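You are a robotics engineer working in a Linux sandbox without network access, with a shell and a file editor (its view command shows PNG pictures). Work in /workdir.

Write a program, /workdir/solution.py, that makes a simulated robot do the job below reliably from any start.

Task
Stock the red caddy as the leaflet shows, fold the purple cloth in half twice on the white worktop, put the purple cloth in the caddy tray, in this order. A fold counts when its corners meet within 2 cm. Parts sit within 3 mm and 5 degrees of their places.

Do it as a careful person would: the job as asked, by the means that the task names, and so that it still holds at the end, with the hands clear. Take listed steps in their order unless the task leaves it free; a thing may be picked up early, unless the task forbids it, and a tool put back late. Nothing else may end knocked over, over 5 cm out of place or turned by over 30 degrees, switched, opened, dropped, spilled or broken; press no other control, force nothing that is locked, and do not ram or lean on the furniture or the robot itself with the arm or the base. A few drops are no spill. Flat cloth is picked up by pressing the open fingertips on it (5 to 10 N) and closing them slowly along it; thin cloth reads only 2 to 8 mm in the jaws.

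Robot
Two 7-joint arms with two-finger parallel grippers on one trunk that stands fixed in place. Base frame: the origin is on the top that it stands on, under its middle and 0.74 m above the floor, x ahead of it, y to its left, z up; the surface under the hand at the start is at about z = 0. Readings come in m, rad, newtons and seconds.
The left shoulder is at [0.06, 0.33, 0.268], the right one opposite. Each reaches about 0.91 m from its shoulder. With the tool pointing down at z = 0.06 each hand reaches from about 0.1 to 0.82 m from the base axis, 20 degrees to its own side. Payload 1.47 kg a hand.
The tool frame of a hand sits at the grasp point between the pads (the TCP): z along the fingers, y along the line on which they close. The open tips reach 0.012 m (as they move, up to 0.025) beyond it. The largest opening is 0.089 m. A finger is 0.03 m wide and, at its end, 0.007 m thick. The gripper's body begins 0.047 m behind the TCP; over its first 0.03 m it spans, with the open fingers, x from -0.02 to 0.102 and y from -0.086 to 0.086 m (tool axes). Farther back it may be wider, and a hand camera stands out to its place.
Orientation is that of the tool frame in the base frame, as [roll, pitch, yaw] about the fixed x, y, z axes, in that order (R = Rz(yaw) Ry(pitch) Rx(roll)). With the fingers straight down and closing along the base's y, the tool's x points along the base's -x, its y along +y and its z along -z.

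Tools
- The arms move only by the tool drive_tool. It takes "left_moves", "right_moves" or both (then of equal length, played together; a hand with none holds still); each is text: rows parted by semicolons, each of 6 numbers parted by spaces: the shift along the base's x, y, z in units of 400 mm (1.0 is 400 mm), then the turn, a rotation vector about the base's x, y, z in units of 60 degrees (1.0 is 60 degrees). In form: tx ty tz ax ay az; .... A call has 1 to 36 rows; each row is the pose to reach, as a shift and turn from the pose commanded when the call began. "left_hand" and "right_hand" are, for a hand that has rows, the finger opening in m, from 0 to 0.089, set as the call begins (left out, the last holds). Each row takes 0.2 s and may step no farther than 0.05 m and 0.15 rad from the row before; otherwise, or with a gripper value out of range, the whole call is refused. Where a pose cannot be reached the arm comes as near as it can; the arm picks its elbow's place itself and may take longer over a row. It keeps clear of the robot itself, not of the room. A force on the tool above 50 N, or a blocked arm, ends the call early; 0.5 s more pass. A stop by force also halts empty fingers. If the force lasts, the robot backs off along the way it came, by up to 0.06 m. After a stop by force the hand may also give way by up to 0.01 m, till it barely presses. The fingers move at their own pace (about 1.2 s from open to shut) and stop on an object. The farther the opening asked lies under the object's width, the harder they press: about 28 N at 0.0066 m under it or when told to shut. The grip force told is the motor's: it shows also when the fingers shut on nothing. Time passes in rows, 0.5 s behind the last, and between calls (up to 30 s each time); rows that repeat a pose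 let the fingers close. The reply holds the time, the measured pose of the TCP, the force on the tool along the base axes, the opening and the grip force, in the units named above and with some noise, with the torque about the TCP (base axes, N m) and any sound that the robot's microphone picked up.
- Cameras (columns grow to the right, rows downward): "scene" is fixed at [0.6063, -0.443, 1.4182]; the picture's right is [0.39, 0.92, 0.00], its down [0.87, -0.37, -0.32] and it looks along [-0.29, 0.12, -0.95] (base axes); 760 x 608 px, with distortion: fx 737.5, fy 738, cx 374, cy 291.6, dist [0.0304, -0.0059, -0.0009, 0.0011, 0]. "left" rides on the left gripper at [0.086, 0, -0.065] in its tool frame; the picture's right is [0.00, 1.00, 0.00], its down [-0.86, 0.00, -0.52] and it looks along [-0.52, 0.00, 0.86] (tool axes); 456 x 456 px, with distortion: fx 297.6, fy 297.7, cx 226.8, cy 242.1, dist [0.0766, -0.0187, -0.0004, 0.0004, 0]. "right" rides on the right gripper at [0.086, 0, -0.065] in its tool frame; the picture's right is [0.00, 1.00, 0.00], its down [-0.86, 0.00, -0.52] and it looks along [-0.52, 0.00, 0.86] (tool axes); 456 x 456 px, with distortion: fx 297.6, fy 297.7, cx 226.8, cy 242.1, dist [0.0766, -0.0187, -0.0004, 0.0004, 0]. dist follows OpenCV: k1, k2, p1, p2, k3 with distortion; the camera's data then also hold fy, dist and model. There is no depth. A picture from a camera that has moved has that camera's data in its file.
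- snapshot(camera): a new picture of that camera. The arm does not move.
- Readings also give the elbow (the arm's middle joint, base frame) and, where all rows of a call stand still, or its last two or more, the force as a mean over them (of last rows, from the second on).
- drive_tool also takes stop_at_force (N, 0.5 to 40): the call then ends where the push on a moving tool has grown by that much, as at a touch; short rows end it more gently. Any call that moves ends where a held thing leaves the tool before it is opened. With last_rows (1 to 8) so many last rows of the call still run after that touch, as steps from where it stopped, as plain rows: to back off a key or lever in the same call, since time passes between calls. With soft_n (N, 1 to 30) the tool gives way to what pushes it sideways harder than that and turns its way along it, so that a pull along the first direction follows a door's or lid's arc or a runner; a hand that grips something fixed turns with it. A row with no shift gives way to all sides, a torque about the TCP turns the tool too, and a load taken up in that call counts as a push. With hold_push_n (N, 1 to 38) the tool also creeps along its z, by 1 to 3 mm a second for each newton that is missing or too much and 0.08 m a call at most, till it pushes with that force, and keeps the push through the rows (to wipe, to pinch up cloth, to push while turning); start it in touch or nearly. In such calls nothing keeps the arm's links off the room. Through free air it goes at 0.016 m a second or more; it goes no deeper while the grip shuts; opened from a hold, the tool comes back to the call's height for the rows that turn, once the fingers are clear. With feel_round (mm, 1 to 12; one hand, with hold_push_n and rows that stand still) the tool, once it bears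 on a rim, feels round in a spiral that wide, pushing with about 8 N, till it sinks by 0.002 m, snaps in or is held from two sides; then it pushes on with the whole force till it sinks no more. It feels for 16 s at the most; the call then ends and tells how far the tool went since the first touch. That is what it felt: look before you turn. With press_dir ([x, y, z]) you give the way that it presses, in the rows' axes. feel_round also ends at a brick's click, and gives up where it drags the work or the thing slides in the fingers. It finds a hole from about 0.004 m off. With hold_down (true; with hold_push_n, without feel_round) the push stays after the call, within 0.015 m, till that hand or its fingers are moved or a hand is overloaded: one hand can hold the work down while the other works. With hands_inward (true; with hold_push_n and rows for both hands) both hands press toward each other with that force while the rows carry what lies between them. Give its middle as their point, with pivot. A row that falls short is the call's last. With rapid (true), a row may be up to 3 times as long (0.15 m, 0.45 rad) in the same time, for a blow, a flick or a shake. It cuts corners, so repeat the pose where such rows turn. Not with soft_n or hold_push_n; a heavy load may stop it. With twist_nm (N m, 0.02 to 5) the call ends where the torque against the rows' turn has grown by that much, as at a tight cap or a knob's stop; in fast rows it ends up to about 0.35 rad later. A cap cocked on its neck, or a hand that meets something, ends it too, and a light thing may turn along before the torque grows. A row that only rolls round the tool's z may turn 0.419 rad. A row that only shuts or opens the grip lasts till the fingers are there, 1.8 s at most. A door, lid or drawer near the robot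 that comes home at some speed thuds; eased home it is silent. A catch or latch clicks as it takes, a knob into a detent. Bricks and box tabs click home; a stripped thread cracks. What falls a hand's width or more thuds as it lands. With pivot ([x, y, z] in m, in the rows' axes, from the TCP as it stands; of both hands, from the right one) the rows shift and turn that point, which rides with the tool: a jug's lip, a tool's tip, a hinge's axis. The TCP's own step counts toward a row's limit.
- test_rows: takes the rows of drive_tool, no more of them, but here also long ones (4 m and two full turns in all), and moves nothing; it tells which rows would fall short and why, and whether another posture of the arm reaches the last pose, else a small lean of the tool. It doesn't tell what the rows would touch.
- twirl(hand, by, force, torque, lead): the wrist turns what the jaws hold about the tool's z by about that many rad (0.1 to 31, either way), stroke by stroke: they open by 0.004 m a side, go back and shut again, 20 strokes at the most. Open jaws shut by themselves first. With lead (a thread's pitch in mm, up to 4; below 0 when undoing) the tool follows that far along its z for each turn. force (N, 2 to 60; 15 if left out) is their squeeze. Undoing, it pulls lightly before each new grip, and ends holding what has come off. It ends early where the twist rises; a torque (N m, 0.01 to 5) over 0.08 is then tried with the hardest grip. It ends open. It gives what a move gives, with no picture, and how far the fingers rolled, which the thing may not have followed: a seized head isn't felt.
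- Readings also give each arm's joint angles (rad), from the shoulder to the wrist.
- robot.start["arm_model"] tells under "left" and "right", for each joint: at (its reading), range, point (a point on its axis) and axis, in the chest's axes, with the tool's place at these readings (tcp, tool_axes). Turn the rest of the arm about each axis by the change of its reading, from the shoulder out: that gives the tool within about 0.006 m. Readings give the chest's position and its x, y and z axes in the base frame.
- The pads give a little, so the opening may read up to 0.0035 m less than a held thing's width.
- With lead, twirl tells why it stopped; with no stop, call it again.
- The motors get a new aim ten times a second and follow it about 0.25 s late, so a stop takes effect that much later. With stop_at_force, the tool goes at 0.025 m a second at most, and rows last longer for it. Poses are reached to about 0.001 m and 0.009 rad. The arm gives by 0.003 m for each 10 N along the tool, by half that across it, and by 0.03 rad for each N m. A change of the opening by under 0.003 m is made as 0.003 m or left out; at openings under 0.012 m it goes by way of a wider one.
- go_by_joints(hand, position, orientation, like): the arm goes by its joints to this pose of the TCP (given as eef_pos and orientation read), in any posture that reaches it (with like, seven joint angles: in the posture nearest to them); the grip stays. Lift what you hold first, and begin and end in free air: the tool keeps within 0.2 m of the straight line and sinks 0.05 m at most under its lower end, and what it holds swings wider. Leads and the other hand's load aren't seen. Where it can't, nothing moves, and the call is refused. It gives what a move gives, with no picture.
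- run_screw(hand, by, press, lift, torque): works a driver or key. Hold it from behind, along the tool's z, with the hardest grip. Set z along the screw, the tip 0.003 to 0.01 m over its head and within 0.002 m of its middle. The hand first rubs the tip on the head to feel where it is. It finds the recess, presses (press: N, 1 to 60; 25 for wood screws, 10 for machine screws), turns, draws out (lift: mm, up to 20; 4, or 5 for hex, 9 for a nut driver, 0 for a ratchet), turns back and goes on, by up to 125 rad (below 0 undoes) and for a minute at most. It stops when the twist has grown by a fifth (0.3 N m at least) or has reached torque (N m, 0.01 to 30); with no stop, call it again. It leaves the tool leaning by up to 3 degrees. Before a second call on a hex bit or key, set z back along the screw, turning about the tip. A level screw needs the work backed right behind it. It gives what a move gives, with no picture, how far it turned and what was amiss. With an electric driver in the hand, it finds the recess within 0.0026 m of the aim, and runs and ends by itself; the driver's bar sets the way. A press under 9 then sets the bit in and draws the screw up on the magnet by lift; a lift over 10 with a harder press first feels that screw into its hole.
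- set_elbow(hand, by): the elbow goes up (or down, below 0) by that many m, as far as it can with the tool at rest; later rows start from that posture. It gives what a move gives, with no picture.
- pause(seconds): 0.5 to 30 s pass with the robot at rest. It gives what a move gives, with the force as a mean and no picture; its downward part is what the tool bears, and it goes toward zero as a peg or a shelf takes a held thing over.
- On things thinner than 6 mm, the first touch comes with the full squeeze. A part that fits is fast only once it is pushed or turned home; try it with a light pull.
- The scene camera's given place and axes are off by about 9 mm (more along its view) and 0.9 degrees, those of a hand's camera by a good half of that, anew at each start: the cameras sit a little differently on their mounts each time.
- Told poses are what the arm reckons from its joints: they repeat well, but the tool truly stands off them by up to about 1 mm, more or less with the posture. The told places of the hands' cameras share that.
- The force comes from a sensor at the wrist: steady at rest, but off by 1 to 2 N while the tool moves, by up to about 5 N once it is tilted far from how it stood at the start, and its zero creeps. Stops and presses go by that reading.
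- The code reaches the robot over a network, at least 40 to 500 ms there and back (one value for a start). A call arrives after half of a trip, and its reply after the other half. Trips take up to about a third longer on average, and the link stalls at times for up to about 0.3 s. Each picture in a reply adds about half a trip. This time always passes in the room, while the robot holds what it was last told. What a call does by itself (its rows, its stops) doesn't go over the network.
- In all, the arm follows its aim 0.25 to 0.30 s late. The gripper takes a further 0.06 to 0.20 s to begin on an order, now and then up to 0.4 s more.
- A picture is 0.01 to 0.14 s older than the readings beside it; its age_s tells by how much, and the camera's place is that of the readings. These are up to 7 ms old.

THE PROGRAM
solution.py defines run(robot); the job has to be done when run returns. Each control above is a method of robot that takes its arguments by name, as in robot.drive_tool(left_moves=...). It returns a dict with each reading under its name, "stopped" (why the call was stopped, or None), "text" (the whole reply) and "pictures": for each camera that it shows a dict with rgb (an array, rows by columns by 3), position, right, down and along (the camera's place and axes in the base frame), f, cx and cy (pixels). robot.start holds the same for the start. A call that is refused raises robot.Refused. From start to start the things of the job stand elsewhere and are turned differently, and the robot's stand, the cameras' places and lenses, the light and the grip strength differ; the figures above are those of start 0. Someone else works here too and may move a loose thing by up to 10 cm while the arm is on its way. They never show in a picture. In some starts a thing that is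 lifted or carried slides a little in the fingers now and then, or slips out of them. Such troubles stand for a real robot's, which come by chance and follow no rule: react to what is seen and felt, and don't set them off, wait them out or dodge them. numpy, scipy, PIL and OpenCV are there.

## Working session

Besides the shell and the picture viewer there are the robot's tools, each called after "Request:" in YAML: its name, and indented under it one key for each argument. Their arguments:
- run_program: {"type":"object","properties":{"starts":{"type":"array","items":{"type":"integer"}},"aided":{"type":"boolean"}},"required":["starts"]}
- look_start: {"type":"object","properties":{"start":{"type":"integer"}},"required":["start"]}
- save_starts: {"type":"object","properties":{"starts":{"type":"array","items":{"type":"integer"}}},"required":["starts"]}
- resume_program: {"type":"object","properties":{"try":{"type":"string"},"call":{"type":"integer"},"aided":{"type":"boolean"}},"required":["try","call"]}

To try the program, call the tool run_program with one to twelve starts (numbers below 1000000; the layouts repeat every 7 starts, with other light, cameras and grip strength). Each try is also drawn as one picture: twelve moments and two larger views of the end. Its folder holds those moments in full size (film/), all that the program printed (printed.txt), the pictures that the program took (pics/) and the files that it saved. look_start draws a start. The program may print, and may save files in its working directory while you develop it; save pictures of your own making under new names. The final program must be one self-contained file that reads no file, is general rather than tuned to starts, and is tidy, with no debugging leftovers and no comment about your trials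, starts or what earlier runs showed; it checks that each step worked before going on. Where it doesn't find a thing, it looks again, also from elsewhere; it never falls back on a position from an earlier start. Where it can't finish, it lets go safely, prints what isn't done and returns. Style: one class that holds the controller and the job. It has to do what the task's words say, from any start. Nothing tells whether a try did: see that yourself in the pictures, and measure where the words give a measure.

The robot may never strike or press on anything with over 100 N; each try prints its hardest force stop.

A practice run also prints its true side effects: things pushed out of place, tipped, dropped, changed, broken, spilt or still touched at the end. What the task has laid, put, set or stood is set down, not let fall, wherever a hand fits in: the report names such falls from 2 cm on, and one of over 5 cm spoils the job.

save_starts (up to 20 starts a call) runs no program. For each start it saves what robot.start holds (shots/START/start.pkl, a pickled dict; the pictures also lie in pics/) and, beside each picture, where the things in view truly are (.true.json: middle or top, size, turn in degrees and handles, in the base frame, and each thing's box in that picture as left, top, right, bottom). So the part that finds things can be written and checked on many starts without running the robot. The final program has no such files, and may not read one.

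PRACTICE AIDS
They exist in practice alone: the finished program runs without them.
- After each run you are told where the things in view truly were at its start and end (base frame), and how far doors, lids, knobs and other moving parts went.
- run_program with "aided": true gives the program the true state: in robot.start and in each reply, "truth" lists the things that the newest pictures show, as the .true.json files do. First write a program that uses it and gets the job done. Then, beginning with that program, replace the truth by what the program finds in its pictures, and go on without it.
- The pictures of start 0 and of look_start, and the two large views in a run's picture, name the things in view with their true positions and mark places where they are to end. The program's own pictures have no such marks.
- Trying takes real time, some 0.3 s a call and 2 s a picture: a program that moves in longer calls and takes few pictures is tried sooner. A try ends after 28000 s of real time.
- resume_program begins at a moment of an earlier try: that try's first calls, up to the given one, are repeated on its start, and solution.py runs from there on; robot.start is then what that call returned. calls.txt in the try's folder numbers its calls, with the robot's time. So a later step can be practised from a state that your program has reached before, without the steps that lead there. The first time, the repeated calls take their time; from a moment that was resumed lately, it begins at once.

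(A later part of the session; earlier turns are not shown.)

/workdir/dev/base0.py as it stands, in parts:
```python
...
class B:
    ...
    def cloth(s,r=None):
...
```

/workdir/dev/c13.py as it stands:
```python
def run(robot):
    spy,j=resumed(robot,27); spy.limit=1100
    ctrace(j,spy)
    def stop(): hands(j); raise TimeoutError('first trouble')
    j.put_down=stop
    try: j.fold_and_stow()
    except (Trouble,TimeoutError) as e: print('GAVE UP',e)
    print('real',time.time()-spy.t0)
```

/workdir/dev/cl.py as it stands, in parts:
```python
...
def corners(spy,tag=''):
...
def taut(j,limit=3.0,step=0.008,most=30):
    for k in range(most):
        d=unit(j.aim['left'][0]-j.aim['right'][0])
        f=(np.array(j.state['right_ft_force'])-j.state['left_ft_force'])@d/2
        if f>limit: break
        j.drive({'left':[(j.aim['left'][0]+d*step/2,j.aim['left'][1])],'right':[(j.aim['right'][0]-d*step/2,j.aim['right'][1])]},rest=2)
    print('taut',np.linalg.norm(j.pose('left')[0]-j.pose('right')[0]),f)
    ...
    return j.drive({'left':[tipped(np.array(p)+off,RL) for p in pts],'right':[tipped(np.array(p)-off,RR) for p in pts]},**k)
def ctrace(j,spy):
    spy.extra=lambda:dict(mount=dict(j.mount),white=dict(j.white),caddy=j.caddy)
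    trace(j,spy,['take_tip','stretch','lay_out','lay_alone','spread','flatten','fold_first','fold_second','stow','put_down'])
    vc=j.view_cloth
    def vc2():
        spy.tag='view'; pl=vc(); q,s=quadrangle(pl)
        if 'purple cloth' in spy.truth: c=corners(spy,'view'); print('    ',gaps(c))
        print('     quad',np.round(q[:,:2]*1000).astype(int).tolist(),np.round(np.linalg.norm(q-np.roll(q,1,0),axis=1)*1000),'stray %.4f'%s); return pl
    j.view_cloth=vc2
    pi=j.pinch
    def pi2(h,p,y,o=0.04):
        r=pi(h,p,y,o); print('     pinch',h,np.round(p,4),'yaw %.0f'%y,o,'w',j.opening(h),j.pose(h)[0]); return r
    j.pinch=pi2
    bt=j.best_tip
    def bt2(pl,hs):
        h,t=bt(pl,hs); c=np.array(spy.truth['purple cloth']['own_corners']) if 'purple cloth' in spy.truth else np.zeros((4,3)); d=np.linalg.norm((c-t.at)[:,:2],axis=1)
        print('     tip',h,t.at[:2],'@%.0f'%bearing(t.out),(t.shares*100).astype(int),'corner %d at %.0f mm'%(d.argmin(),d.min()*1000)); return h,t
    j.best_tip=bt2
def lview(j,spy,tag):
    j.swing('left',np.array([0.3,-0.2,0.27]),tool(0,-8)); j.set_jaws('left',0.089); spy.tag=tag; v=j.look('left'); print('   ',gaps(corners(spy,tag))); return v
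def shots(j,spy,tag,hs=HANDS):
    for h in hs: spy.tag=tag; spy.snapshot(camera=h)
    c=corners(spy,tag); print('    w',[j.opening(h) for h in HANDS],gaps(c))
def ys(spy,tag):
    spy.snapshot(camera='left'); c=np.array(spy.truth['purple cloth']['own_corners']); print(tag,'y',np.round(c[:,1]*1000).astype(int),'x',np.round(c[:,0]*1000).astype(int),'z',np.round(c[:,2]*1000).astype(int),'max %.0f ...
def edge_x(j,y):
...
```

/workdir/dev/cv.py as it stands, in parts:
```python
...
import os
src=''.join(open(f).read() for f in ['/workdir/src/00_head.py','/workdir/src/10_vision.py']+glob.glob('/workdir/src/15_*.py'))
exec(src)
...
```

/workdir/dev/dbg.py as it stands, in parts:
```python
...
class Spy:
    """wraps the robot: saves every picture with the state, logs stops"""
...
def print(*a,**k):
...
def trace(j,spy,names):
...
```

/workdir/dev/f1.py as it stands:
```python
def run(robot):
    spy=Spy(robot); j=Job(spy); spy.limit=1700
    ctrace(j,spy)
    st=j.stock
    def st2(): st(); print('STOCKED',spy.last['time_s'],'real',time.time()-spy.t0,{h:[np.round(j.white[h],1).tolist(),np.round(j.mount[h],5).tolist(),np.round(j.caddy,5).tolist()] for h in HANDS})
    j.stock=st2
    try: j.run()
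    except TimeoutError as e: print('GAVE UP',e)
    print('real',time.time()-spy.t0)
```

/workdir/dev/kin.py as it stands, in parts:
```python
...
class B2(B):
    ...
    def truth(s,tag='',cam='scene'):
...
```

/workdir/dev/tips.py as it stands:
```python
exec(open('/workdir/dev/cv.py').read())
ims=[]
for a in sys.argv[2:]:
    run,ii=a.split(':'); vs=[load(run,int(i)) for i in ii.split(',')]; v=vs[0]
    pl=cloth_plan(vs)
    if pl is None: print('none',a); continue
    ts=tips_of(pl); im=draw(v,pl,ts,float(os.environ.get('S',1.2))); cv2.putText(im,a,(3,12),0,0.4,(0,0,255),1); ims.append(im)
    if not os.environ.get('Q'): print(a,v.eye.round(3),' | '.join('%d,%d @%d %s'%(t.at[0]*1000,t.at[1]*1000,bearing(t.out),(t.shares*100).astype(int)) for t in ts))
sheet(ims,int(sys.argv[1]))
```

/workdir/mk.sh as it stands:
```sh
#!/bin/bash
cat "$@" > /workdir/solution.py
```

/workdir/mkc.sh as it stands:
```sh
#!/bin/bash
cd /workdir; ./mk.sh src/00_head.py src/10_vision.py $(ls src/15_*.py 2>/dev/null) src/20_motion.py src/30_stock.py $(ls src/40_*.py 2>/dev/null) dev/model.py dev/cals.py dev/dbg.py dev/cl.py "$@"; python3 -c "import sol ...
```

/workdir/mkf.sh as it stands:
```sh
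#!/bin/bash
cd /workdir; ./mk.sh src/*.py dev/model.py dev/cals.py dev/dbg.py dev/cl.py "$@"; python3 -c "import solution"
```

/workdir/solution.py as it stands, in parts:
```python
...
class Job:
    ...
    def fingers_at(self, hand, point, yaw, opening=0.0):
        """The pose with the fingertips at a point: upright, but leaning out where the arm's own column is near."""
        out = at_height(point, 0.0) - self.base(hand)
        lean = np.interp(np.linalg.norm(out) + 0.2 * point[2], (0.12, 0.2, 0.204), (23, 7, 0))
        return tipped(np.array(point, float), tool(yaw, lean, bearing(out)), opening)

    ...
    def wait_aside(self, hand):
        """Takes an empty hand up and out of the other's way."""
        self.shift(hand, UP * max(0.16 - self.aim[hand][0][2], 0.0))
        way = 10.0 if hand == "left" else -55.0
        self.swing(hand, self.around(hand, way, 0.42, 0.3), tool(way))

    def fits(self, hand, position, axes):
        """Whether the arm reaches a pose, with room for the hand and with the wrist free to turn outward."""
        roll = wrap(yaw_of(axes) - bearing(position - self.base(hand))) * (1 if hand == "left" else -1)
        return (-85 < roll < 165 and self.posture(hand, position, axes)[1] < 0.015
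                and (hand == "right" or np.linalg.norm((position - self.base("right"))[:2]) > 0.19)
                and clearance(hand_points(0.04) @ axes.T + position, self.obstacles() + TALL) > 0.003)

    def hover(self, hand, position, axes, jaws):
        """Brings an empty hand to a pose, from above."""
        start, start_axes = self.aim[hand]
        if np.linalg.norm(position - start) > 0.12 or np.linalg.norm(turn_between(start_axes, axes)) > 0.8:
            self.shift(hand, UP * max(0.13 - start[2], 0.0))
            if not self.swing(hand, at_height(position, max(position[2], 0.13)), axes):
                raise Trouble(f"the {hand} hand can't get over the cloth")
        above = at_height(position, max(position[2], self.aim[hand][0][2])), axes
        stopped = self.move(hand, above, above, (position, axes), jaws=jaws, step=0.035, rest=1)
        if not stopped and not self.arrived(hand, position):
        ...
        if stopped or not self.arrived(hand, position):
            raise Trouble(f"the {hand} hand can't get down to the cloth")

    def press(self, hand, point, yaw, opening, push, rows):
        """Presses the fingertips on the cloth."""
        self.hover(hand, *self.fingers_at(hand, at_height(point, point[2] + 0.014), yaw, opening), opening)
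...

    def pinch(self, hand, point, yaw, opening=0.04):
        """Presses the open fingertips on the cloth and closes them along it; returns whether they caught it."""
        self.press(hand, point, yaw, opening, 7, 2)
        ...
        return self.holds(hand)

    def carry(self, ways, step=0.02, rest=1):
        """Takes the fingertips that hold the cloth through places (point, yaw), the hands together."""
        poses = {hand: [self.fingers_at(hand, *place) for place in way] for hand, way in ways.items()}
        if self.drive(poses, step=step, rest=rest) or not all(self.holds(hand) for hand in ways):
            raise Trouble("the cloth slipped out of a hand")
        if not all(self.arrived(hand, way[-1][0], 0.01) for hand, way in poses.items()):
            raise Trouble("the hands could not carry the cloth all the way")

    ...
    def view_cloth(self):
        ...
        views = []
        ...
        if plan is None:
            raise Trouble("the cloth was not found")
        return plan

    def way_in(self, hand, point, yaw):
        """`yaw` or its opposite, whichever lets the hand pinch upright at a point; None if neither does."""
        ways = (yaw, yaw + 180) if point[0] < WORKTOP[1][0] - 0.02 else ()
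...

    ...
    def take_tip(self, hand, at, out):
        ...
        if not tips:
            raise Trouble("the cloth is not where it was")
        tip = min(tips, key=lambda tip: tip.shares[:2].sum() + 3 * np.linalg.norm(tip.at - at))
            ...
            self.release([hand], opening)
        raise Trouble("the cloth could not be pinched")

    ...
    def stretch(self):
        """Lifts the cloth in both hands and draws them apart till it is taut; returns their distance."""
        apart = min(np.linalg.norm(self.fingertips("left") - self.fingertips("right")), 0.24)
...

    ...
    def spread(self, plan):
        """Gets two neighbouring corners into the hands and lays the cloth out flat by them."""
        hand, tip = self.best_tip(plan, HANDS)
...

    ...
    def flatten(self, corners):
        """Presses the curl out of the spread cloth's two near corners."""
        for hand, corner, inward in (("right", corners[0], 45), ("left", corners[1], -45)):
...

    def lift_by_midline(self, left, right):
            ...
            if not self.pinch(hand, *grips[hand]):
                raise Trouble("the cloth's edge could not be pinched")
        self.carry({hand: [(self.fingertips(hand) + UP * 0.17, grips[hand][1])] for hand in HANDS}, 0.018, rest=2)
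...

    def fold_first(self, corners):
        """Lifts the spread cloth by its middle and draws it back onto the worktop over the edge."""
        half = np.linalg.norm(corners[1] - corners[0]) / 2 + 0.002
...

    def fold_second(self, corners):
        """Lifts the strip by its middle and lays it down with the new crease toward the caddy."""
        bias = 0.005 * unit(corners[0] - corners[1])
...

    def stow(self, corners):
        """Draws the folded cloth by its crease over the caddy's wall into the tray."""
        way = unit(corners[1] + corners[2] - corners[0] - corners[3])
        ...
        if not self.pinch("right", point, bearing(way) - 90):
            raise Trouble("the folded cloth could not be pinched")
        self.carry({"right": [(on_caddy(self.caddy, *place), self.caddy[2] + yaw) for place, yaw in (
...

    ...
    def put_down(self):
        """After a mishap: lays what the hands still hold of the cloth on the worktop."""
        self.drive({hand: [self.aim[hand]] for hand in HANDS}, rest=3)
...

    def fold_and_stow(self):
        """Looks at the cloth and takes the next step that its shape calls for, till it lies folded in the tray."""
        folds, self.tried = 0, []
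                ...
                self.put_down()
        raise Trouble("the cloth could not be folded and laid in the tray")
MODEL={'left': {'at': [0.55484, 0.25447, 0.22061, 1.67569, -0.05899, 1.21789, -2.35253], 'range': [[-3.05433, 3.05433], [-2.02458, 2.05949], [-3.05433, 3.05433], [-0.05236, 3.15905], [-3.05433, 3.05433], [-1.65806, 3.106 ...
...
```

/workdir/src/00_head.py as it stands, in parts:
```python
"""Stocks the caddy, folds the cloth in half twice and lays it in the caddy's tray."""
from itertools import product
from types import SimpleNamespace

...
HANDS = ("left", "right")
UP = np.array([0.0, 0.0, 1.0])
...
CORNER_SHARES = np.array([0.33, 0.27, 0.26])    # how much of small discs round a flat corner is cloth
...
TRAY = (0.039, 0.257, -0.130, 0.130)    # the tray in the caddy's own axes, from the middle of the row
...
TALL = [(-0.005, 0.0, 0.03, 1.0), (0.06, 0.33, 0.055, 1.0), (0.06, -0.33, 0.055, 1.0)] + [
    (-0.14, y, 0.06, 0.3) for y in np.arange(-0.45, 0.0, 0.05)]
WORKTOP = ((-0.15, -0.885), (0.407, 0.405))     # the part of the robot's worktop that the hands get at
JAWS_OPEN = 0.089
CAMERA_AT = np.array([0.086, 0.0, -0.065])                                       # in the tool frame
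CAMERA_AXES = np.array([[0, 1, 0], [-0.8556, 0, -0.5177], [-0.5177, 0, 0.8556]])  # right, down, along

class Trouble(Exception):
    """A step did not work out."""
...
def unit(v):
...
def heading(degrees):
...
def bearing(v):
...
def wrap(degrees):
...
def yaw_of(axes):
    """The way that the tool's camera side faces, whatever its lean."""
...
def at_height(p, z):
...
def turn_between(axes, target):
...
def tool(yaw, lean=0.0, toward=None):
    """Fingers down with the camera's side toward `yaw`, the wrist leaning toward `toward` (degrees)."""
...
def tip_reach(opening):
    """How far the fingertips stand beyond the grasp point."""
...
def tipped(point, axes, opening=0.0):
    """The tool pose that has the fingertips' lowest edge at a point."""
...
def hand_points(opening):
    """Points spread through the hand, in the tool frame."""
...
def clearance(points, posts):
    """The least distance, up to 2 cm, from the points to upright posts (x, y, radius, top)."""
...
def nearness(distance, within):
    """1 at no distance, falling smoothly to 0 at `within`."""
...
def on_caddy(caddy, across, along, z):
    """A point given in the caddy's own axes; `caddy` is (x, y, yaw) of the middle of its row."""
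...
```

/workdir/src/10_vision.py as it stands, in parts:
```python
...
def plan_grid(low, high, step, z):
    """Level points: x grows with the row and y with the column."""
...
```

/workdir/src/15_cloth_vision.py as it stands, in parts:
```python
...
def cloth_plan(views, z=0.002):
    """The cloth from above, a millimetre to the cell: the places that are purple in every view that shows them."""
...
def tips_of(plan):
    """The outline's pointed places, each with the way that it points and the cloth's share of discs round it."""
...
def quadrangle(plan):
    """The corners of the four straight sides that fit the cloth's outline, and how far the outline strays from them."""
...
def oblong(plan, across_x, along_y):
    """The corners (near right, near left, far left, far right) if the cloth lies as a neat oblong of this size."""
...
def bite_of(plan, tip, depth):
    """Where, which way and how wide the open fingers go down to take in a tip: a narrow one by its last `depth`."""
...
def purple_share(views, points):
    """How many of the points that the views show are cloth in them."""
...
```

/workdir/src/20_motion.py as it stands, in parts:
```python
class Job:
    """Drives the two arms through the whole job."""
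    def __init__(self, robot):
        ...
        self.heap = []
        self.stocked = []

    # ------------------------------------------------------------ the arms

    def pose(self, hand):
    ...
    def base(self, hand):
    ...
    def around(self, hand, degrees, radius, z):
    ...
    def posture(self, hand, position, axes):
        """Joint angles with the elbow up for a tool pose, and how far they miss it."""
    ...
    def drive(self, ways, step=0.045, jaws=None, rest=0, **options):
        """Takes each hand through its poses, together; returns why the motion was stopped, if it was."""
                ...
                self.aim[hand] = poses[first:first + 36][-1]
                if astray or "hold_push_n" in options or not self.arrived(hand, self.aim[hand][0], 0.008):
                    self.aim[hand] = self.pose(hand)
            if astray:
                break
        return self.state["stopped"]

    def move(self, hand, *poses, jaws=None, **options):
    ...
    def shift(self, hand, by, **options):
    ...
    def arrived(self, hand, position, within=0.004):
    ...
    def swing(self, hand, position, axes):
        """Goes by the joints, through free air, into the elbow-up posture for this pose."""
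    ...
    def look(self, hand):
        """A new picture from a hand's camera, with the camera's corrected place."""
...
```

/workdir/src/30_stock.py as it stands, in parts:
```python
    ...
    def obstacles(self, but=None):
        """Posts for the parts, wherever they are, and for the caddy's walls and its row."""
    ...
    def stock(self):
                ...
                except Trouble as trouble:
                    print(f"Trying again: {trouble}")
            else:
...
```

```bash
cd /workdir; cp src/40_cloth.py dev/40_cloth_old.py; cat > src/40_cloth.py <<'E'

    # ------------------------------------------------------------ holding the cloth

    def fingers_at(self, hand, point, yaw, opening=0.0):
        """The pose with the fingertips at a point: upright, but leaning out where the arm's own column is near."""
        out = at_height(point, 0.0) - self.base(hand)
        lean = np.interp(np.linalg.norm(out) + 0.2 * point[2], (0.12, 0.2, 0.204), (23, 7, 0))
        return tipped(np.array(point, float), tool(yaw, lean, bearing(out)), opening)

    def fingertips(self, hand):
        position, axes = self.pose(hand)
        return position + axes[:, 2] * tip_reach(self.opening(hand))

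    def raised(self, hand, by):
        return self.fingertips(hand) + UP * by, yaw_of(self.aim[hand][1])

    def span(self):
        return np.linalg.norm(self.fingertips("left") - self.fingertips("right"))

    def holds(self, hand):
        return 0.0007 < self.opening(hand) < 0.02

    def wait_aside(self, hand):
        """Takes an empty hand up and out of the other's way."""
        way = 10.0 if hand == "left" else -55.0
        position = self.around(hand, way, 0.42, 0.3)
        if not self.arrived(hand, position):
            self.shift(hand, UP * max(0.16 - self.aim[hand][0][2], 0.0))
            self.swing(hand, position, tool(way))

    def fits(self, hand, position, axes):
        """Whether the arm reaches a pose, with room for the hand and with the wrist free to turn outward."""
        roll = wrap(yaw_of(axes) - bearing(position - self.base(hand))) * (1 if hand == "left" else -1)
        points = hand_points(0.04) @ axes.T + position
        other, other_axes = self.pose(HANDS[hand == "left"])
        return (-85 < roll < 165 and self.posture(hand, position, axes)[1] < 0.015
                and (hand == "right" or np.linalg.norm((position - self.base("right"))[:2]) > 0.19)
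                and np.linalg.norm((position - other)[:2]) > 0.135
                and cdist(points[::7, :2], (hand_points(0.0) @ other_axes.T + other)[::7, :2]).min() > 0.02
                and clearance(points, self.obstacles() + TALL) > 0.003)

    def hover(self, hand, position, axes, jaws):
        """Brings an empty hand to a pose, from above."""
        start, start_axes = self.aim[hand]
        if np.linalg.norm(position - start) > 0.12 or np.linalg.norm(turn_between(start_axes, axes)) > 0.8:
            self.shift(hand, UP * max(0.13 - start[2], 0.0))
            if not self.swing(hand, at_height(position, max(position[2], 0.13)), axes):
                raise Trouble(f"the {hand} hand can't get over the cloth")
        above = at_height(position, max(position[2], self.aim[hand][0][2])), axes
        if self.move(hand, above, above, (position, axes), jaws=jaws, step=0.035, rest=1) \
                or not self.arrived(hand, position, 0.006):
            raise Trouble(f"the {hand} hand can't get down to the cloth")

    def press(self, hand, point, yaw, opening, push, rows):
        """Presses the fingertips on the cloth."""
        self.hover(hand, *self.fingers_at(hand, at_height(point, 0.014), yaw, opening), opening)
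        self.shift(hand, -UP * 0.026, step=0.005, stop_at_force=4)
        self.shift(hand, np.zeros(3), rest=rows, hold_push_n=push)

    def rub(self, hand, widths):
        """Takes the pressing fingertips along the cloth through these openings."""
        for width in widths:
            self.shift(hand, np.zeros(3), jaws=width, rest=0 if width else 5, hold_push_n=7)

    def pinch(self, hand, point, yaw, opening=0.04):
        """Presses the open fingertips on the cloth and closes them along it; returns whether they caught it."""
        self.press(hand, point, yaw, opening, 7, 2)
        self.rub(hand, [0.0])
        return self.holds(hand)

    def pinch_ridge(self, hand, point, yaw, thinnest, thickest):
        """Slowly draws flat cloth up into a ridge; one of the wrong thickness is smoothed out and drawn anew."""
        widths = np.arange(0.054, 0.011, -0.006)
        self.press(hand, point, yaw, widths[0], 7, 2)
        for attempt in range(3):
            self.rub(hand, [*(widths[::-1] if attempt else ()), *widths[1:], 0.0])
            if thinnest < self.opening(hand) < thickest:
                break
        if not self.holds(hand):
            raise Trouble("the cloth's edge could not be pinched")

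    def through(self, hand, places):
        """Tool poses through places (fingertips, yaw), with others between them so that the wrist doesn't wind up."""
        poses = []
        for (start, start_yaw), (end, yaw) in zip([self.raised(hand, 0.0)] + places, places):
            before, after = (bearing(np.subtract(point, self.base(hand))) for point in (start, end))
            turned = wrap(yaw - after) - wrap(start_yaw - before) + wrap(after - before)
            poses += [self.fingers_at(hand, np.add(start, end) / 2, start_yaw + turned / 2),
                      self.fingers_at(hand, end, yaw)]
        return poses

    def carry(self, ways, step=0.02, rest=1):
        """Takes the fingertips that hold the cloth through places (point, yaw), the hands together."""
        poses = {hand: self.through(hand, places) for hand, places in ways.items()}
        if self.drive(poses, step=step, rest=rest) or not all(self.holds(hand) for hand in ways):
            raise Trouble("the cloth slipped out of a hand")
        if not all(self.arrived(hand, way[-1][0], 0.01) for hand, way in poses.items()):
            raise Trouble("the hands could not carry the cloth all the way")

    def carry_between(self, middles, span, yaw=90, **options):
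        """Carries the cloth between both hands, `span` apart and facing outward, the left one toward `yaw`."""
        half = heading(yaw) * span / 2
        self.carry({"left": [(middle + half, yaw) for middle in middles],
                    "right": [(middle - half, yaw + 180) for middle in middles]}, **options)

    def release(self, hands, opening=0.04, brush=(0.0, 0.0, 0.0)):
        """Opens the fingers, moves them by `brush` and takes them straight up."""
        self.drive({hand: [self.aim[hand]] for hand in hands}, jaws=dict.fromkeys(hands, opening))
        self.drive({hand: [(self.aim[hand][0] + brush + UP * up, self.aim[hand][1]) for up in (0.0, 0.08)]
                    for hand in hands}, step=0.02)

    # ------------------------------------------------------------ spreading the cloth

    def view_cloth(self, expected=-0.24):
        """The cloth from above, through the right hand's camera, from as many places along y as it takes."""
        views = []
        for y in sorted((-0.24, -0.42, -0.05, 0.1, -0.65), key=lambda y: abs(y - expected)):
            self.shift("right", UP * max(0.13 - self.aim["right"][0][2], 0.0), jaws=JAWS_OPEN)
            if self.swing("right", np.array([0.3, y, 0.27]), tool(0, -8)):
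                views.append(self.look("right"))
                plan = cloth_plan(views)
                if plan is not None and (self.holds("left") or np.mean(plan.hidden) < 0.1):
                    return plan
        return cloth_plan(views) if views else None

    def way_in(self, hand, point, yaw):
        """`yaw` or its opposite, whichever lets the hand pinch upright at a point; None if neither does."""
        ways = (yaw, yaw + 180) if point[0] < WORKTOP[1][0] - 0.02 else ()
        return next((way for way in ways if self.fits(hand, *tipped(point, tool(way)))), None)

    def best_tip(self, plan, hand):
        """The tip that a hand gets at and that is most like a corner: the trailing one, or one next to the held one."""
        def cost(tip):
            off = tip.shares - CORNER_SHARES
            total = np.maximum(off, -off / 2) @ (0.5, 1.0, 0.5)
            if hand == "left":
                total += 9 * (tip.at[1] > -0.075) - self.trailing * (tip.at[1] + 0.2)
            elif self.holds("left"):
                apart = np.linalg.norm((tip.at - self.fingertips("left"))[:2])
                total += np.interp(apart, (0.305, 0.33), (0, 0.5)) + self.trailing * (0.5 * apart + (tip.at[0] < 0.25))
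            return total + sum(0.1 * nearness(np.linalg.norm(tip.at - at), 0.02) for at in self.tried)

        for tip in sorted(tips_of(plan) if plan else [], key=cost):
            if cost(tip) < 2 and self.way_in(hand, tip.at - 0.02 * tip.out, bearing(tip.out)) is not None:
                self.tried.append(tip.at)
                return tip
        return None

    def take_tip(self, hand, seen):
        """Looks at a tip from straight above and pinches it."""
        if seen is None:
            raise Trouble(f"the {hand} hand gets at no tip of the cloth")
        self.trailing = False
        for side in bearing(seen.out) + np.array([0, 45, -45, 90, -90, 135, -135, 180]):
            over = at_height(seen.at + 0.015 * heading(side), 0.16) - tool(side) @ CAMERA_AT, tool(side)
            if self.fits(hand, *over):
                self.hover(hand, *over, 0.06)
                break
        plan = cloth_plan([self.look(hand)])
        tips = [tip for tip in (tips_of(plan) if plan else []) if np.linalg.norm(tip.at - seen.at) < 0.035]
        if not tips:
            raise Trouble("the cloth is not where it was")
        tip = min(tips, key=lambda tip: tip.shares[:2].sum() + 3 * np.linalg.norm(tip.at - seen.at))
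        for depth in (0.009, 0.014):
            point, yaw, opening = bite_of(plan, tip, depth)
            way = self.way_in(hand, point, yaw)
            if way is not None and self.pinch(hand, point, way, opening):
                return
            self.release([hand], opening)
        raise Trouble("the cloth could not be pinched")

    def lay_alone(self, hand):
        """Lets the cloth hang from one hand and lays it along the worktop, so that its lowest corner trails."""
        point, yaw = self.raised(hand, max(0.2 - self.fingertips(hand)[2], 0.0))
        roll = np.clip(wrap(yaw - bearing(point - self.base(hand))), -60, 60)
        end = -0.57 if hand == "right" else -0.32
        way = [(np.array([0.31, y, z]), bearing((0.31, y, 0.0) - self.base(hand)) + roll)
               for y, z in ((-0.11, 0.45), (-0.11 + (end + 0.11) * 0.8, 0.1), (end, 0.012))]
        self.carry({hand: [(point, yaw), way[0]]}, 0.03, rest=6)
        self.carry({hand: way[1:]}, 0.02)
        self.release([hand])
        self.trailing = True

    def stretch(self):
        """Lifts the cloth in both hands and draws them apart till it is taut; returns their distance."""
        def tension():
            return (self.state["right_ft_force"][1] - self.state["left_ft_force"][1]) / 2

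        span = min(self.span() - 0.005, 0.255)
        self.carry({hand: [self.raised(hand, 0.05)] for hand in HANDS}, rest=0)
        self.carry_between([(0.3, -0.1 - span / 2, 0.34)], span, step=0.025, rest=5)
        slack = tension()
        while span < 0.385 and tension() < slack + 0.7:
            span += 0.006
            self.carry_between([(0.3, -0.1 - span / 2, 0.34)], span, rest=2)
        return span - 0.008

    def lay_out(self, span):
        """Lays the cloth down toward the worktop's edge and a little over it, if it proves to hang by one whole side."""
        if not 0.25 < span < 0.305:
            return False
        y = -0.083 - span / 2
        self.carry_between([(0.3, y, 0.33), (0.18, y, 0.33)], span, step=0.03, rest=6)
        self.carry_between([(0.185, y, 0.28), (0.25, y, 0.21), (0.33, y, 0.12)], span, step=0.018)
        laid = plan_grid((0.195, y - 0.13), (0.24, y + 0.13), 0.005, 0.002)
        if purple_share([self.look(hand) for hand in HANDS], laid) < 0.95:
            return False
        self.carry_between([(0.41, y, 0.045), (0.475, y, 0.008)], span, rest=2)
        self.release(HANDS)
        return True

    def lay_back(self, span):
        """Lays the cloth down toward the robot, so that its free corners trail; the right hand lets go."""
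        y = -0.1 - span / 2
        self.carry_between([(0.33, y, 0.34), (0.39, y, 0.34)], span, step=0.03, rest=6)
        self.carry_between([(0.2, y, 0.15), (0.195, y, 0.03)], span, step=0.018)
        self.release(["right"])
        self.trailing = True

    def spread(self, plan):
        """Gets two neighbouring corners into the hands and lays the cloth out flat by them."""
        tip = self.best_tip(plan, "left")
        if tip is None or not (self.trailing or tip.shares[1] < 0.31):
            self.take_tip("right", self.best_tip(plan, "right"))
            return self.lay_alone("right")
        self.wait_aside("right")
        self.take_tip("left", tip)
        self.carry({"left": [self.raised("left", 0.03), ((0.35, -0.12, 0.05), 10)]}, 0.015)
        for last in (False, True):
            self.take_tip("right", self.best_tip(self.view_cloth(), "right"))
            span = self.stretch()
            if self.lay_out(span):
                return None
            if last or span > 0.37:
                break
            self.lay_back(span)
        raise Trouble("the cloth does not hang by one side")

    # ------------------------------------------------------------ folding the cloth

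    def flatten(self, corners):
        """Presses the curl out of the spread cloth's two near corners."""
        for hand, corner, inward in (("right", corners[0], 45), ("left", corners[1], -45)):
            self.press(hand, corner + 0.016 * heading(inward), 0 if hand == "right" else 45, 0.0, 8, 10)
            self.release([hand], 0.0)
            self.wait_aside(hand)

    def lift_by_midline(self, left, right, layers):
        """Pinches the cloth at both ends of a line, open edges first, and lifts it till its halves hang together."""
        way = unit(left - right)
        self.wait_aside("right")
        self.pinch_ridge("left", left - 0.013 * way, bearing(way), *((0.0035, 0.0065) if layers > 1 else (0.001, 0.02)))
        self.pinch_ridge("right", right + 0.013 * way, bearing(-way), 0.001, 0.02)
        self.carry({hand: [self.raised(hand, 0.16)] for hand in HANDS}, 0.018, rest=2)
        return self.span()

    def fold_first(self, corners):
        """Lifts the spread cloth by its middle and draws it back onto the worktop over the edge."""
        half = np.linalg.norm(corners[1] - corners[0]) / 2 + 0.002
        span = self.lift_by_midline(corners[1] + half * unit(corners[2] - corners[1]),
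                                    corners[0] + half * unit(corners[3] - corners[0]), 1)
        self.carry_between([(0.435, -0.235, 0.16), (0.435, -0.235, 0.095)], span, rest=2)
        self.carry_between([(0.39, -0.235, 0.055), (0.33, -0.235, 0.022), (0.256, -0.235, 0.005)],
                           span, step=0.012, rest=2)
        self.release(HANDS, 0.03, (-0.025, 0.0, 0.01))

    def fold_second(self, corners):
        """Lifts the strip by its middle and lays it down with the new crease toward the caddy."""
        bias = 0.004 * unit(corners[0] - corners[1])
        span = self.lift_by_midline(corners[2:].mean(0) + bias, corners[:2].mean(0) + bias, 2)
        self.carry_between([(0.316, -0.28, 0.16)], span, 0, rest=4)
        self.carry_between([(0.316, -0.25, 0.12), (0.313, -0.2, 0.07), (0.31, -0.145, 0.022), (0.308, -0.11, 0.006)],
                           span, 0, step=0.012, rest=2)
        self.release(HANDS, 0.03, (0.0, 0.025, 0.01))

    def stow(self, corners):
        """Draws the folded cloth by its crease over the caddy's wall into the tray."""
        way = unit(corners[1] + corners[2] - corners[0] - corners[3])
        point = corners[1:3].mean(0) - 0.005 * way
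        if not self.pinch("right", point, bearing(way) - 90):
            raise Trouble("the folded cloth could not be pinched")
        self.carry({"right": [(on_caddy(self.caddy, *place), self.caddy[2] + yaw) for place, yaw in (
            ((0.165, -0.17, 0.087), 10), ((0.145, -0.11, 0.092), 10), ((0.145, -0.04, 0.057), 0),
            ((0.148, 0.03, 0.027), 0), ((0.148, 0.085, 0.011), 0))]}, step=0.012, rest=2)
        self.release(["right"], 0.035)

    def in_tray(self, corners):
        across_row, along_row, _ = np.transpose((corners - at_height(self.caddy, 0.0)) @ tool(self.caddy[2]))
        return np.all((across_row > TRAY[0]) & (across_row < TRAY[1]) & (np.abs(along_row) < TRAY[3]))

    def put_down(self):
        """After a mishap: lays what the hands still hold of the cloth on the worktop."""
        self.drive({hand: [self.aim[hand]] for hand in HANDS}, rest=3)
        holding = [hand for hand in HANDS if self.holds(hand)][-1:]
        for hand in HANDS:
            if hand not in holding:
                self.release([hand])
                self.wait_aside(hand)
        for hand in holding:
            try:
                self.lay_alone(hand)
            except Trouble:
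                self.shift(hand, -UP * max(self.fingertips(hand)[2] - 0.06, 0.0), step=0.02)
                self.release([hand])

    def fold_and_stow(self):
        """Looks at the cloth and takes the next step that its shape calls for, till it lies folded in the tray."""
        done, self.tried = 0, []
        for _ in range(30):
            self.wait_aside("left")
            plan = self.view_cloth(0.1 if done == 3 else -0.24)
            if plan is None:
                raise Trouble("the cloth was not found")
            sheet = oblong(plan, (0.19, 0.25), (0.3, 0.325))
            strip = oblong(plan, (0.145, 0.168), (0.3, 0.325)) if done == 1 else None
            square = oblong(plan, (0.145, 0.17), (0.135, 0.165)) if done >= 2 else None
            if square is not None and self.in_tray(square):
                return
            try:
                if square is not None:
                    self.stow(square)
                    done = 3
                elif strip is not None:
                    self.fold_second(strip)
                    done = 2
                elif sheet is not None:
                    self.flatten(sheet)
                    self.fold_first(sheet)
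                    done = 1
                else:
                    done = 0
                    self.spread(plan)
            except Trouble as trouble:
                print(f"Trying again: {trouble}")
                self.put_down()
        raise Trouble("the cloth could not be folded and laid in the tray")
E
python3 - <<'E'
s=open('/workdir/src/20_motion.py').read()
s=s.replace('''                if astray or "hold_push_n" in options or not self.arrived(hand, self.aim[hand][0], 0.008):
                    self.aim[hand] = self.pose(hand)
''','''                if astray or "hold_push_n" in options or not self.arrived(hand, self.aim[hand][0], 0.008):
                    position, axes = self.pose(hand)
                    give = 0.0 if astray else GIVE * self.state[hand + "_ft_force"][2]
                    self.aim[hand] = position - UP * give, axes
''')
s=s.replace("        self.stocked = []\n","        self.stocked = []\n        self.trailing = False\n")
open('/workdir/src/20_motion.py','w').write(s)
s=open('/workdir/src/00_head.py').read()
s=s.replace("JAWS_OPEN = 0.089\n","JAWS_OPEN = 0.089\nGIVE = 0.0003           # how far the arm gives along the tool, for each newton\n")
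s=s.replace("from itertools import product\n","")
open('/workdir/src/00_head.py','w').write(s)
s=open('/workdir/dev/cl.py').read()
a=s.index('def ctrace'); b=s.index('def lview')
s=s[:a]+'''def ctrace(j,spy):
    spy.extra=lambda:dict(mount=dict(j.mount),white=dict(j.white),caddy=j.caddy)
    trace(j,spy,['stretch','lay_out','lay_alone','lay_back','fold_first','fold_second','stow','put_down'])
    vc=j.view_cloth
    def vc2(*a):
        spy.tag='view'; pl=vc(*a)
        if pl is None: print('no plan'); return pl
        q,s=quadrangle(pl); q=q[np.argsort([(-90.0 - bearing(c - q.mean(0))) % 360 for c in q])]
        t='sides %s stray %.0f'%(np.round(np.linalg.norm(q-np.roll(q,-1,0),axis=1)*1000).astype(int),s*1000)
        if 'purple cloth' in spy.truth: c=np.array(spy.truth['purple cloth']['own_corners']); print(f"[{spy.last['time_s']:.0f} s{spy.n-1}] view",str(np.round(c*1000).astype(int).tolist()).replace(' ',''),t,'gaps',np.sort(np.round(cdist(c,c)[np.triu_indices(4,1)]*1000).astype(int))[[0,1,5]])
        else: print(f"[{spy.last['time_s']:.0f} s{spy.n-1}] view",t)
        return pl
    j.view_cloth=vc2
    ru=j.rub
    def ru2(h,ws):
        ru(h,ws); print('     pinch',h,np.round(j.fingertips(h)*1000).astype(int),'yaw %.0f'%yaw_of(j.pose(h)[1]),'w',j.opening(h))
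    j.rub=ru2
    bt=j.best_tip
    def bt2(pl,h):
        t=bt(pl,h)
        if t is None: print('     no tip',h); return t
        c=np.array(spy.truth['purple cloth']['own_corners']) if 'purple cloth' in spy.truth else np.zeros((4,3)); d=np.linalg.norm((c-t.at)[:,:2],axis=1)
        print('     tip',h,t.at[:2],'@%.0f'%bearing(t.out),(t.shares*100).astype(int),'corner %d at %.0f mm'%(d.argmin(),d.min()*1000)); return t
    j.best_tip=bt2
'''+s[b:]
open('/workdir/dev/cl.py','w').write(s)
E
grep -n product src/*.py; sed -i 's/spy.limit=1700/spy.limit=1900/' dev/f1.py; ./mkf.sh dev/f1.py; nproc
```

```text
2
```

```bash
cd /workdir; ./mkc.sh dev/c13.py
```

```text
(no output)
```

Request:
resume_program:
  try: "011_start27"
  call: 100
  aided: true

```text
start 27: the program ran to its end; ended at 349 s after 80 calls; force stops 0; side effects: wiping cloth is still touched; picture: runs/051_start27/film.png
truly, at the start (base frame, m): cleaner can middle [0.228, -0.463, 0.067], turned 131.0 degrees; dye can middle [0.075, -0.676, 0.067], turned 136.0 degrees; developer can middle [0.033, -0.518, 0.067], turned 167.0 degrees; pocket lamp middle [0.115, -0.518, 0.052], turned 96.0 degrees; marking crayon middle [0.355, -0.521, 0.043], turned 116.0 degrees; purple cloth middle [0.227, -0.266, 0.019], its own corners [[0.198, -0.319, 0.001], [0.143, -0.22, 0.001], [0.334, -0.242, 0.001], [0.223, -0.389, 0.002]], 28% lying open; white worktop top [0.044, -0.24, 0.0], turned 90.0 degrees; caddy tray top [0.254, 0.095, 0.004], turned 90.0 degrees; clipboard middle [-0.148, -0.73, 0.009], turned 94.0 degrees; red caddy middle [0.217, 0.095, 0.021], turned 90.0 degrees
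truly, at the end (base frame, m): dye can middle [0.108, 0.058, 0.071], turned -62.0 degrees; pocket lamp middle [0.108, 0.108, 0.056], turned -100.0 degrees; marking crayon middle [0.107, 0.204, 0.047], turned 67.0 degrees; purple cloth middle [0.194, -0.191, 0.01], its own corners [[0.209, -0.406, 0.005], [0.24, -0.152, 0.001], [0.196, -0.077, 0.036], [0.194, -0.106, 0.041]], 28% lying open; white worktop top [0.044, -0.24, 0.0], turned 90.0 degrees; caddy tray top [0.254, 0.095, 0.004], turned 90.0 degrees; red caddy middle [0.217, 0.095, 0.021], turned 90.0 degrees; leaflet middle [-0.132, -0.293, 0.133], turned 86.0 degrees
```

```bash
cd /workdir; cat runs/051_*/log.txt | cut -c1-170
```

```text
[189 s0] view [[198,-319,1],[143,-220,1],[334,-242,1],[223,-389,2]] sides [116 208 228 178] stray 24 gaps [ 74 113 192]
     no tip left
     tip right [ 0.333 -0.241] @-56 [34 22 30] corner 2 at 1 mm
     pinch right [ 343 -238    0] yaw -15 w 0.0015
[222 s1] lay_alone right -> None
[225 s2] view [[241,-137,7],[195,-281,21],[312,-553,1],[336,-294,42]] sides [172 257 219 287] stray 28 gaps [143 152 422]
     no tip left
     tip right [ 0.236 -0.137] @80 [30 21 17] corner 0 at 5 mm
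     pinch right [ 238 -131   -1] yaw 82 w 0.0015
[256 s3] lay_alone right -> None
[263 s5] view [[300,-582,7],[299,-374,1],[305,-254,5],[293,-271,17]] sides [105 162 359 240] stray 29 gaps [ 24 104 328]
     tip left [ 0.303 -0.256] @61 [34 28 27] corner 2 at 3 mm
     pinch left [ 295 -274    4] yaw 61 w 0.0048
[293 s7] view [[328,-400,6],[333,-187,1],[369,-115,51],[344,-119,60]] sides [186 281  80 264] stray 32 gaps [ 27  91 291]
     tip right [ 0.325 -0.403] @-54 [38 30 20] corner 0 at 4 mm
     pinch right [ 316 -384    5] yaw -54 w 0.0045
[322 s8] stretch  -> 0.2890
[330 s10] lay_out  -> False
[344 s10] lay_back  -> None
[348 s11] view [[209,-406,5],[240,-152,1],[196,-77,36],[194,-106,41]] sides [147 136 373 180] stray 19 gaps [ 29  76 331]
     no tip right
Trying again: the right hand gets at no tip of the cloth
    left [ 0.195  -0.098   0.0529] w 0.0039 F [0.0, 0.1, 0.0] q [ 1.06  0.24  0.2   2.32 -0.09  0.6   2.9 ]
    right [ 0.3002 -0.2394  0.2701] w 0.0885 F [0.8, -0.5, -0.2] q [ 0.41 -0.92 -0.    2.66 -0.06  1.27  0.42]
GAVE UP first trouble
real 341.7793402671814
```

```bash
cd /workdir; S=0.9 python3 dev/tips.py 4 051_start27:2 051_start27:4,5 051_start27:7 051_start27:11 | cut -c1-400
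```

```text
051_start27:2 [ 0.374 -0.235  0.349] 206,-336 @-159 [46 48 49] | 220,-373 @-161 [46 49 50] | 228,-401 @-164 [47 47 48] | 240,-440 @-162 [47 48 48] | 248,-462 @-159 [47 48 49] | 316,-452 @-19 [48 49 49] | 326,-424 @-19 [49 49 49] | 335,-400 @-20 [47 48 49] | 353,-333 @13 [47 44 40] | 314,-291 @74 [46 44 55] | 328,-242 @5 [35 32 29] | 289,-201 @40 [47 49 50] | 264,-172 @40 [48 48 48] | 236,-136 @79 
051_start27:4,5 [ 0.374 -0.235  0.347] 169,-388 @-173 [42 43 42] | 186,-427 @-148 [48 47 47] | 202,-451 @-147 [50 49 50] | 215,-473 @-149 [46 47 48] | 229,-497 @-149 [42 46 48] | 257,-543 @-149 [47 48 49] | 295,-585 @-53 [42 31 21] | 305,-523 @0 [41 40 41] | 300,-497 @4 [49 48 50] | 298,-474 @2 [50 50 50] | 297,-451 @-7 [49 52 57] | 337,-406 @-20 [42 39 37] | 337,-378 @0 [47 48 49] | 333,-309 @18 
051_start27:7 [ 0.374 -0.236  0.347] 211,-202 @-174 [43 39 37] | 231,-243 @-151 [47 47 48] | 257,-291 @-153 [47 47 49] | 269,-314 @-154 [49 49 49] | 289,-354 @-154 [49 49 50] | 325,-402 @-53 [38 30 20] | 340,-343 @-10 [46 42 41] | 336,-263 @-7 [50 53 57] | 375,-216 @-12 [40 37 35] | 369,-185 @12 [50 48 48] | 339,-129 @65 [30 29 37] | 298,-100 @68 [37 33 31] | 260,-110 @120 [46 44 42] | 233,-147 @1
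051_start27:11 [ 0.375 -0.235  0.348] 131,-263 @-159 [45 45 45] | 141,-284 @-153 [47 46 48] | 157,-317 @-155 [47 47 48] | 206,-404 @-67 [26 21 18] | 219,-346 @-6 [46 47 46] | 223,-295 @-6 [44 45 46] | 224,-266 @-2 [46 47 48] | 224,-253 @2 [46 47 48] | 240,-207 @-12 [42 37 38] | 241,-176 @-15 [46 47 52] | 254,-130 @8 [43 40 41] | 243,-84 @49 [38 34 32] | 185,-66 @154 [22 23 25] | 170,-94 @84 [41 46
```

View /workdir/v/a.png

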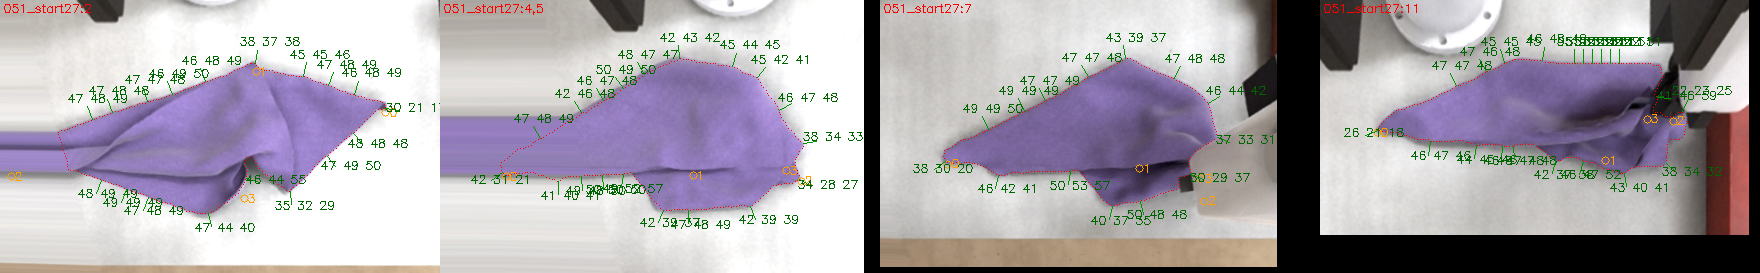

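```bash
cd /workdir; python3 - <<'E'
s=open('/workdir/src/40_cloth.py').read()
a=s.index('    def fits'); b=s.index('    def hover')
s=s[:a]+'''    def fits(self, hand, position, axes):
        """Whether the arm reaches a pose, with room for the hand and with the wrist free to turn outward."""
        roll = wrap(yaw_of(axes) - bearing(position - self.base(hand))) * (1 if hand == "left" else -1)
        posts = self.obstacles() + TALL
        if hand == "left" and np.linalg.norm((position - self.base("right"))[:2]) < 0.19:
            return False
        if hand == "right" and self.holds("left"):
            other, other_axes = self.pose("left")
            posts += [(*(other + ahead * other_axes[:, 0])[:2], radius, 1.0) for ahead, radius in ((0, 0.075), (0.09, 0.04))]
        return (-85 < roll < 165 and self.posture(hand, position, axes)[1] < 0.015
                and clearance(hand_points(0.04) @ axes.T + position, posts) > 0.003)

'''+s[b:]
open('/workdir/src/40_cloth.py','w').write(s)
E
cat > dev/f1.py <<'E'
def run(robot):
    spy=Spy(robot); j=Job(spy); spy.limit=1900
    ctrace(j,spy)
    st=j.stock
    def st2(): st(); print('STOCKED',spy.last['time_s'],'real %.0f'%(time.time()-spy.t0),{h:[np.round(j.white[h],1).tolist(),np.round(j.mount[h],5).tolist(),np.round(j.caddy,5).tolist()] for h in HANDS})
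    j.stock=st2
    try: j.run()
    except TimeoutError as e: print('GAVE UP',e)
    print('real %.0f'%(time.time()-spy.t0))
E
cat > dev/cg.sh <<'E'
#!/bin/bash
for d in "$@"; do echo "== $d"; grep -v -e "-> None" $d/log.txt | sed -e 's/STOCKED \(.*\) {.left.*/STOCKED \1/' -e 's/F \[.*q \[[^]]*\]//' | grep -v -e "${X:-zzzz}" | cut -c1-${W:-150} | head -${N:-40}; done
E
./mkf.sh dev/f1.py
```

```text
(no output)
```

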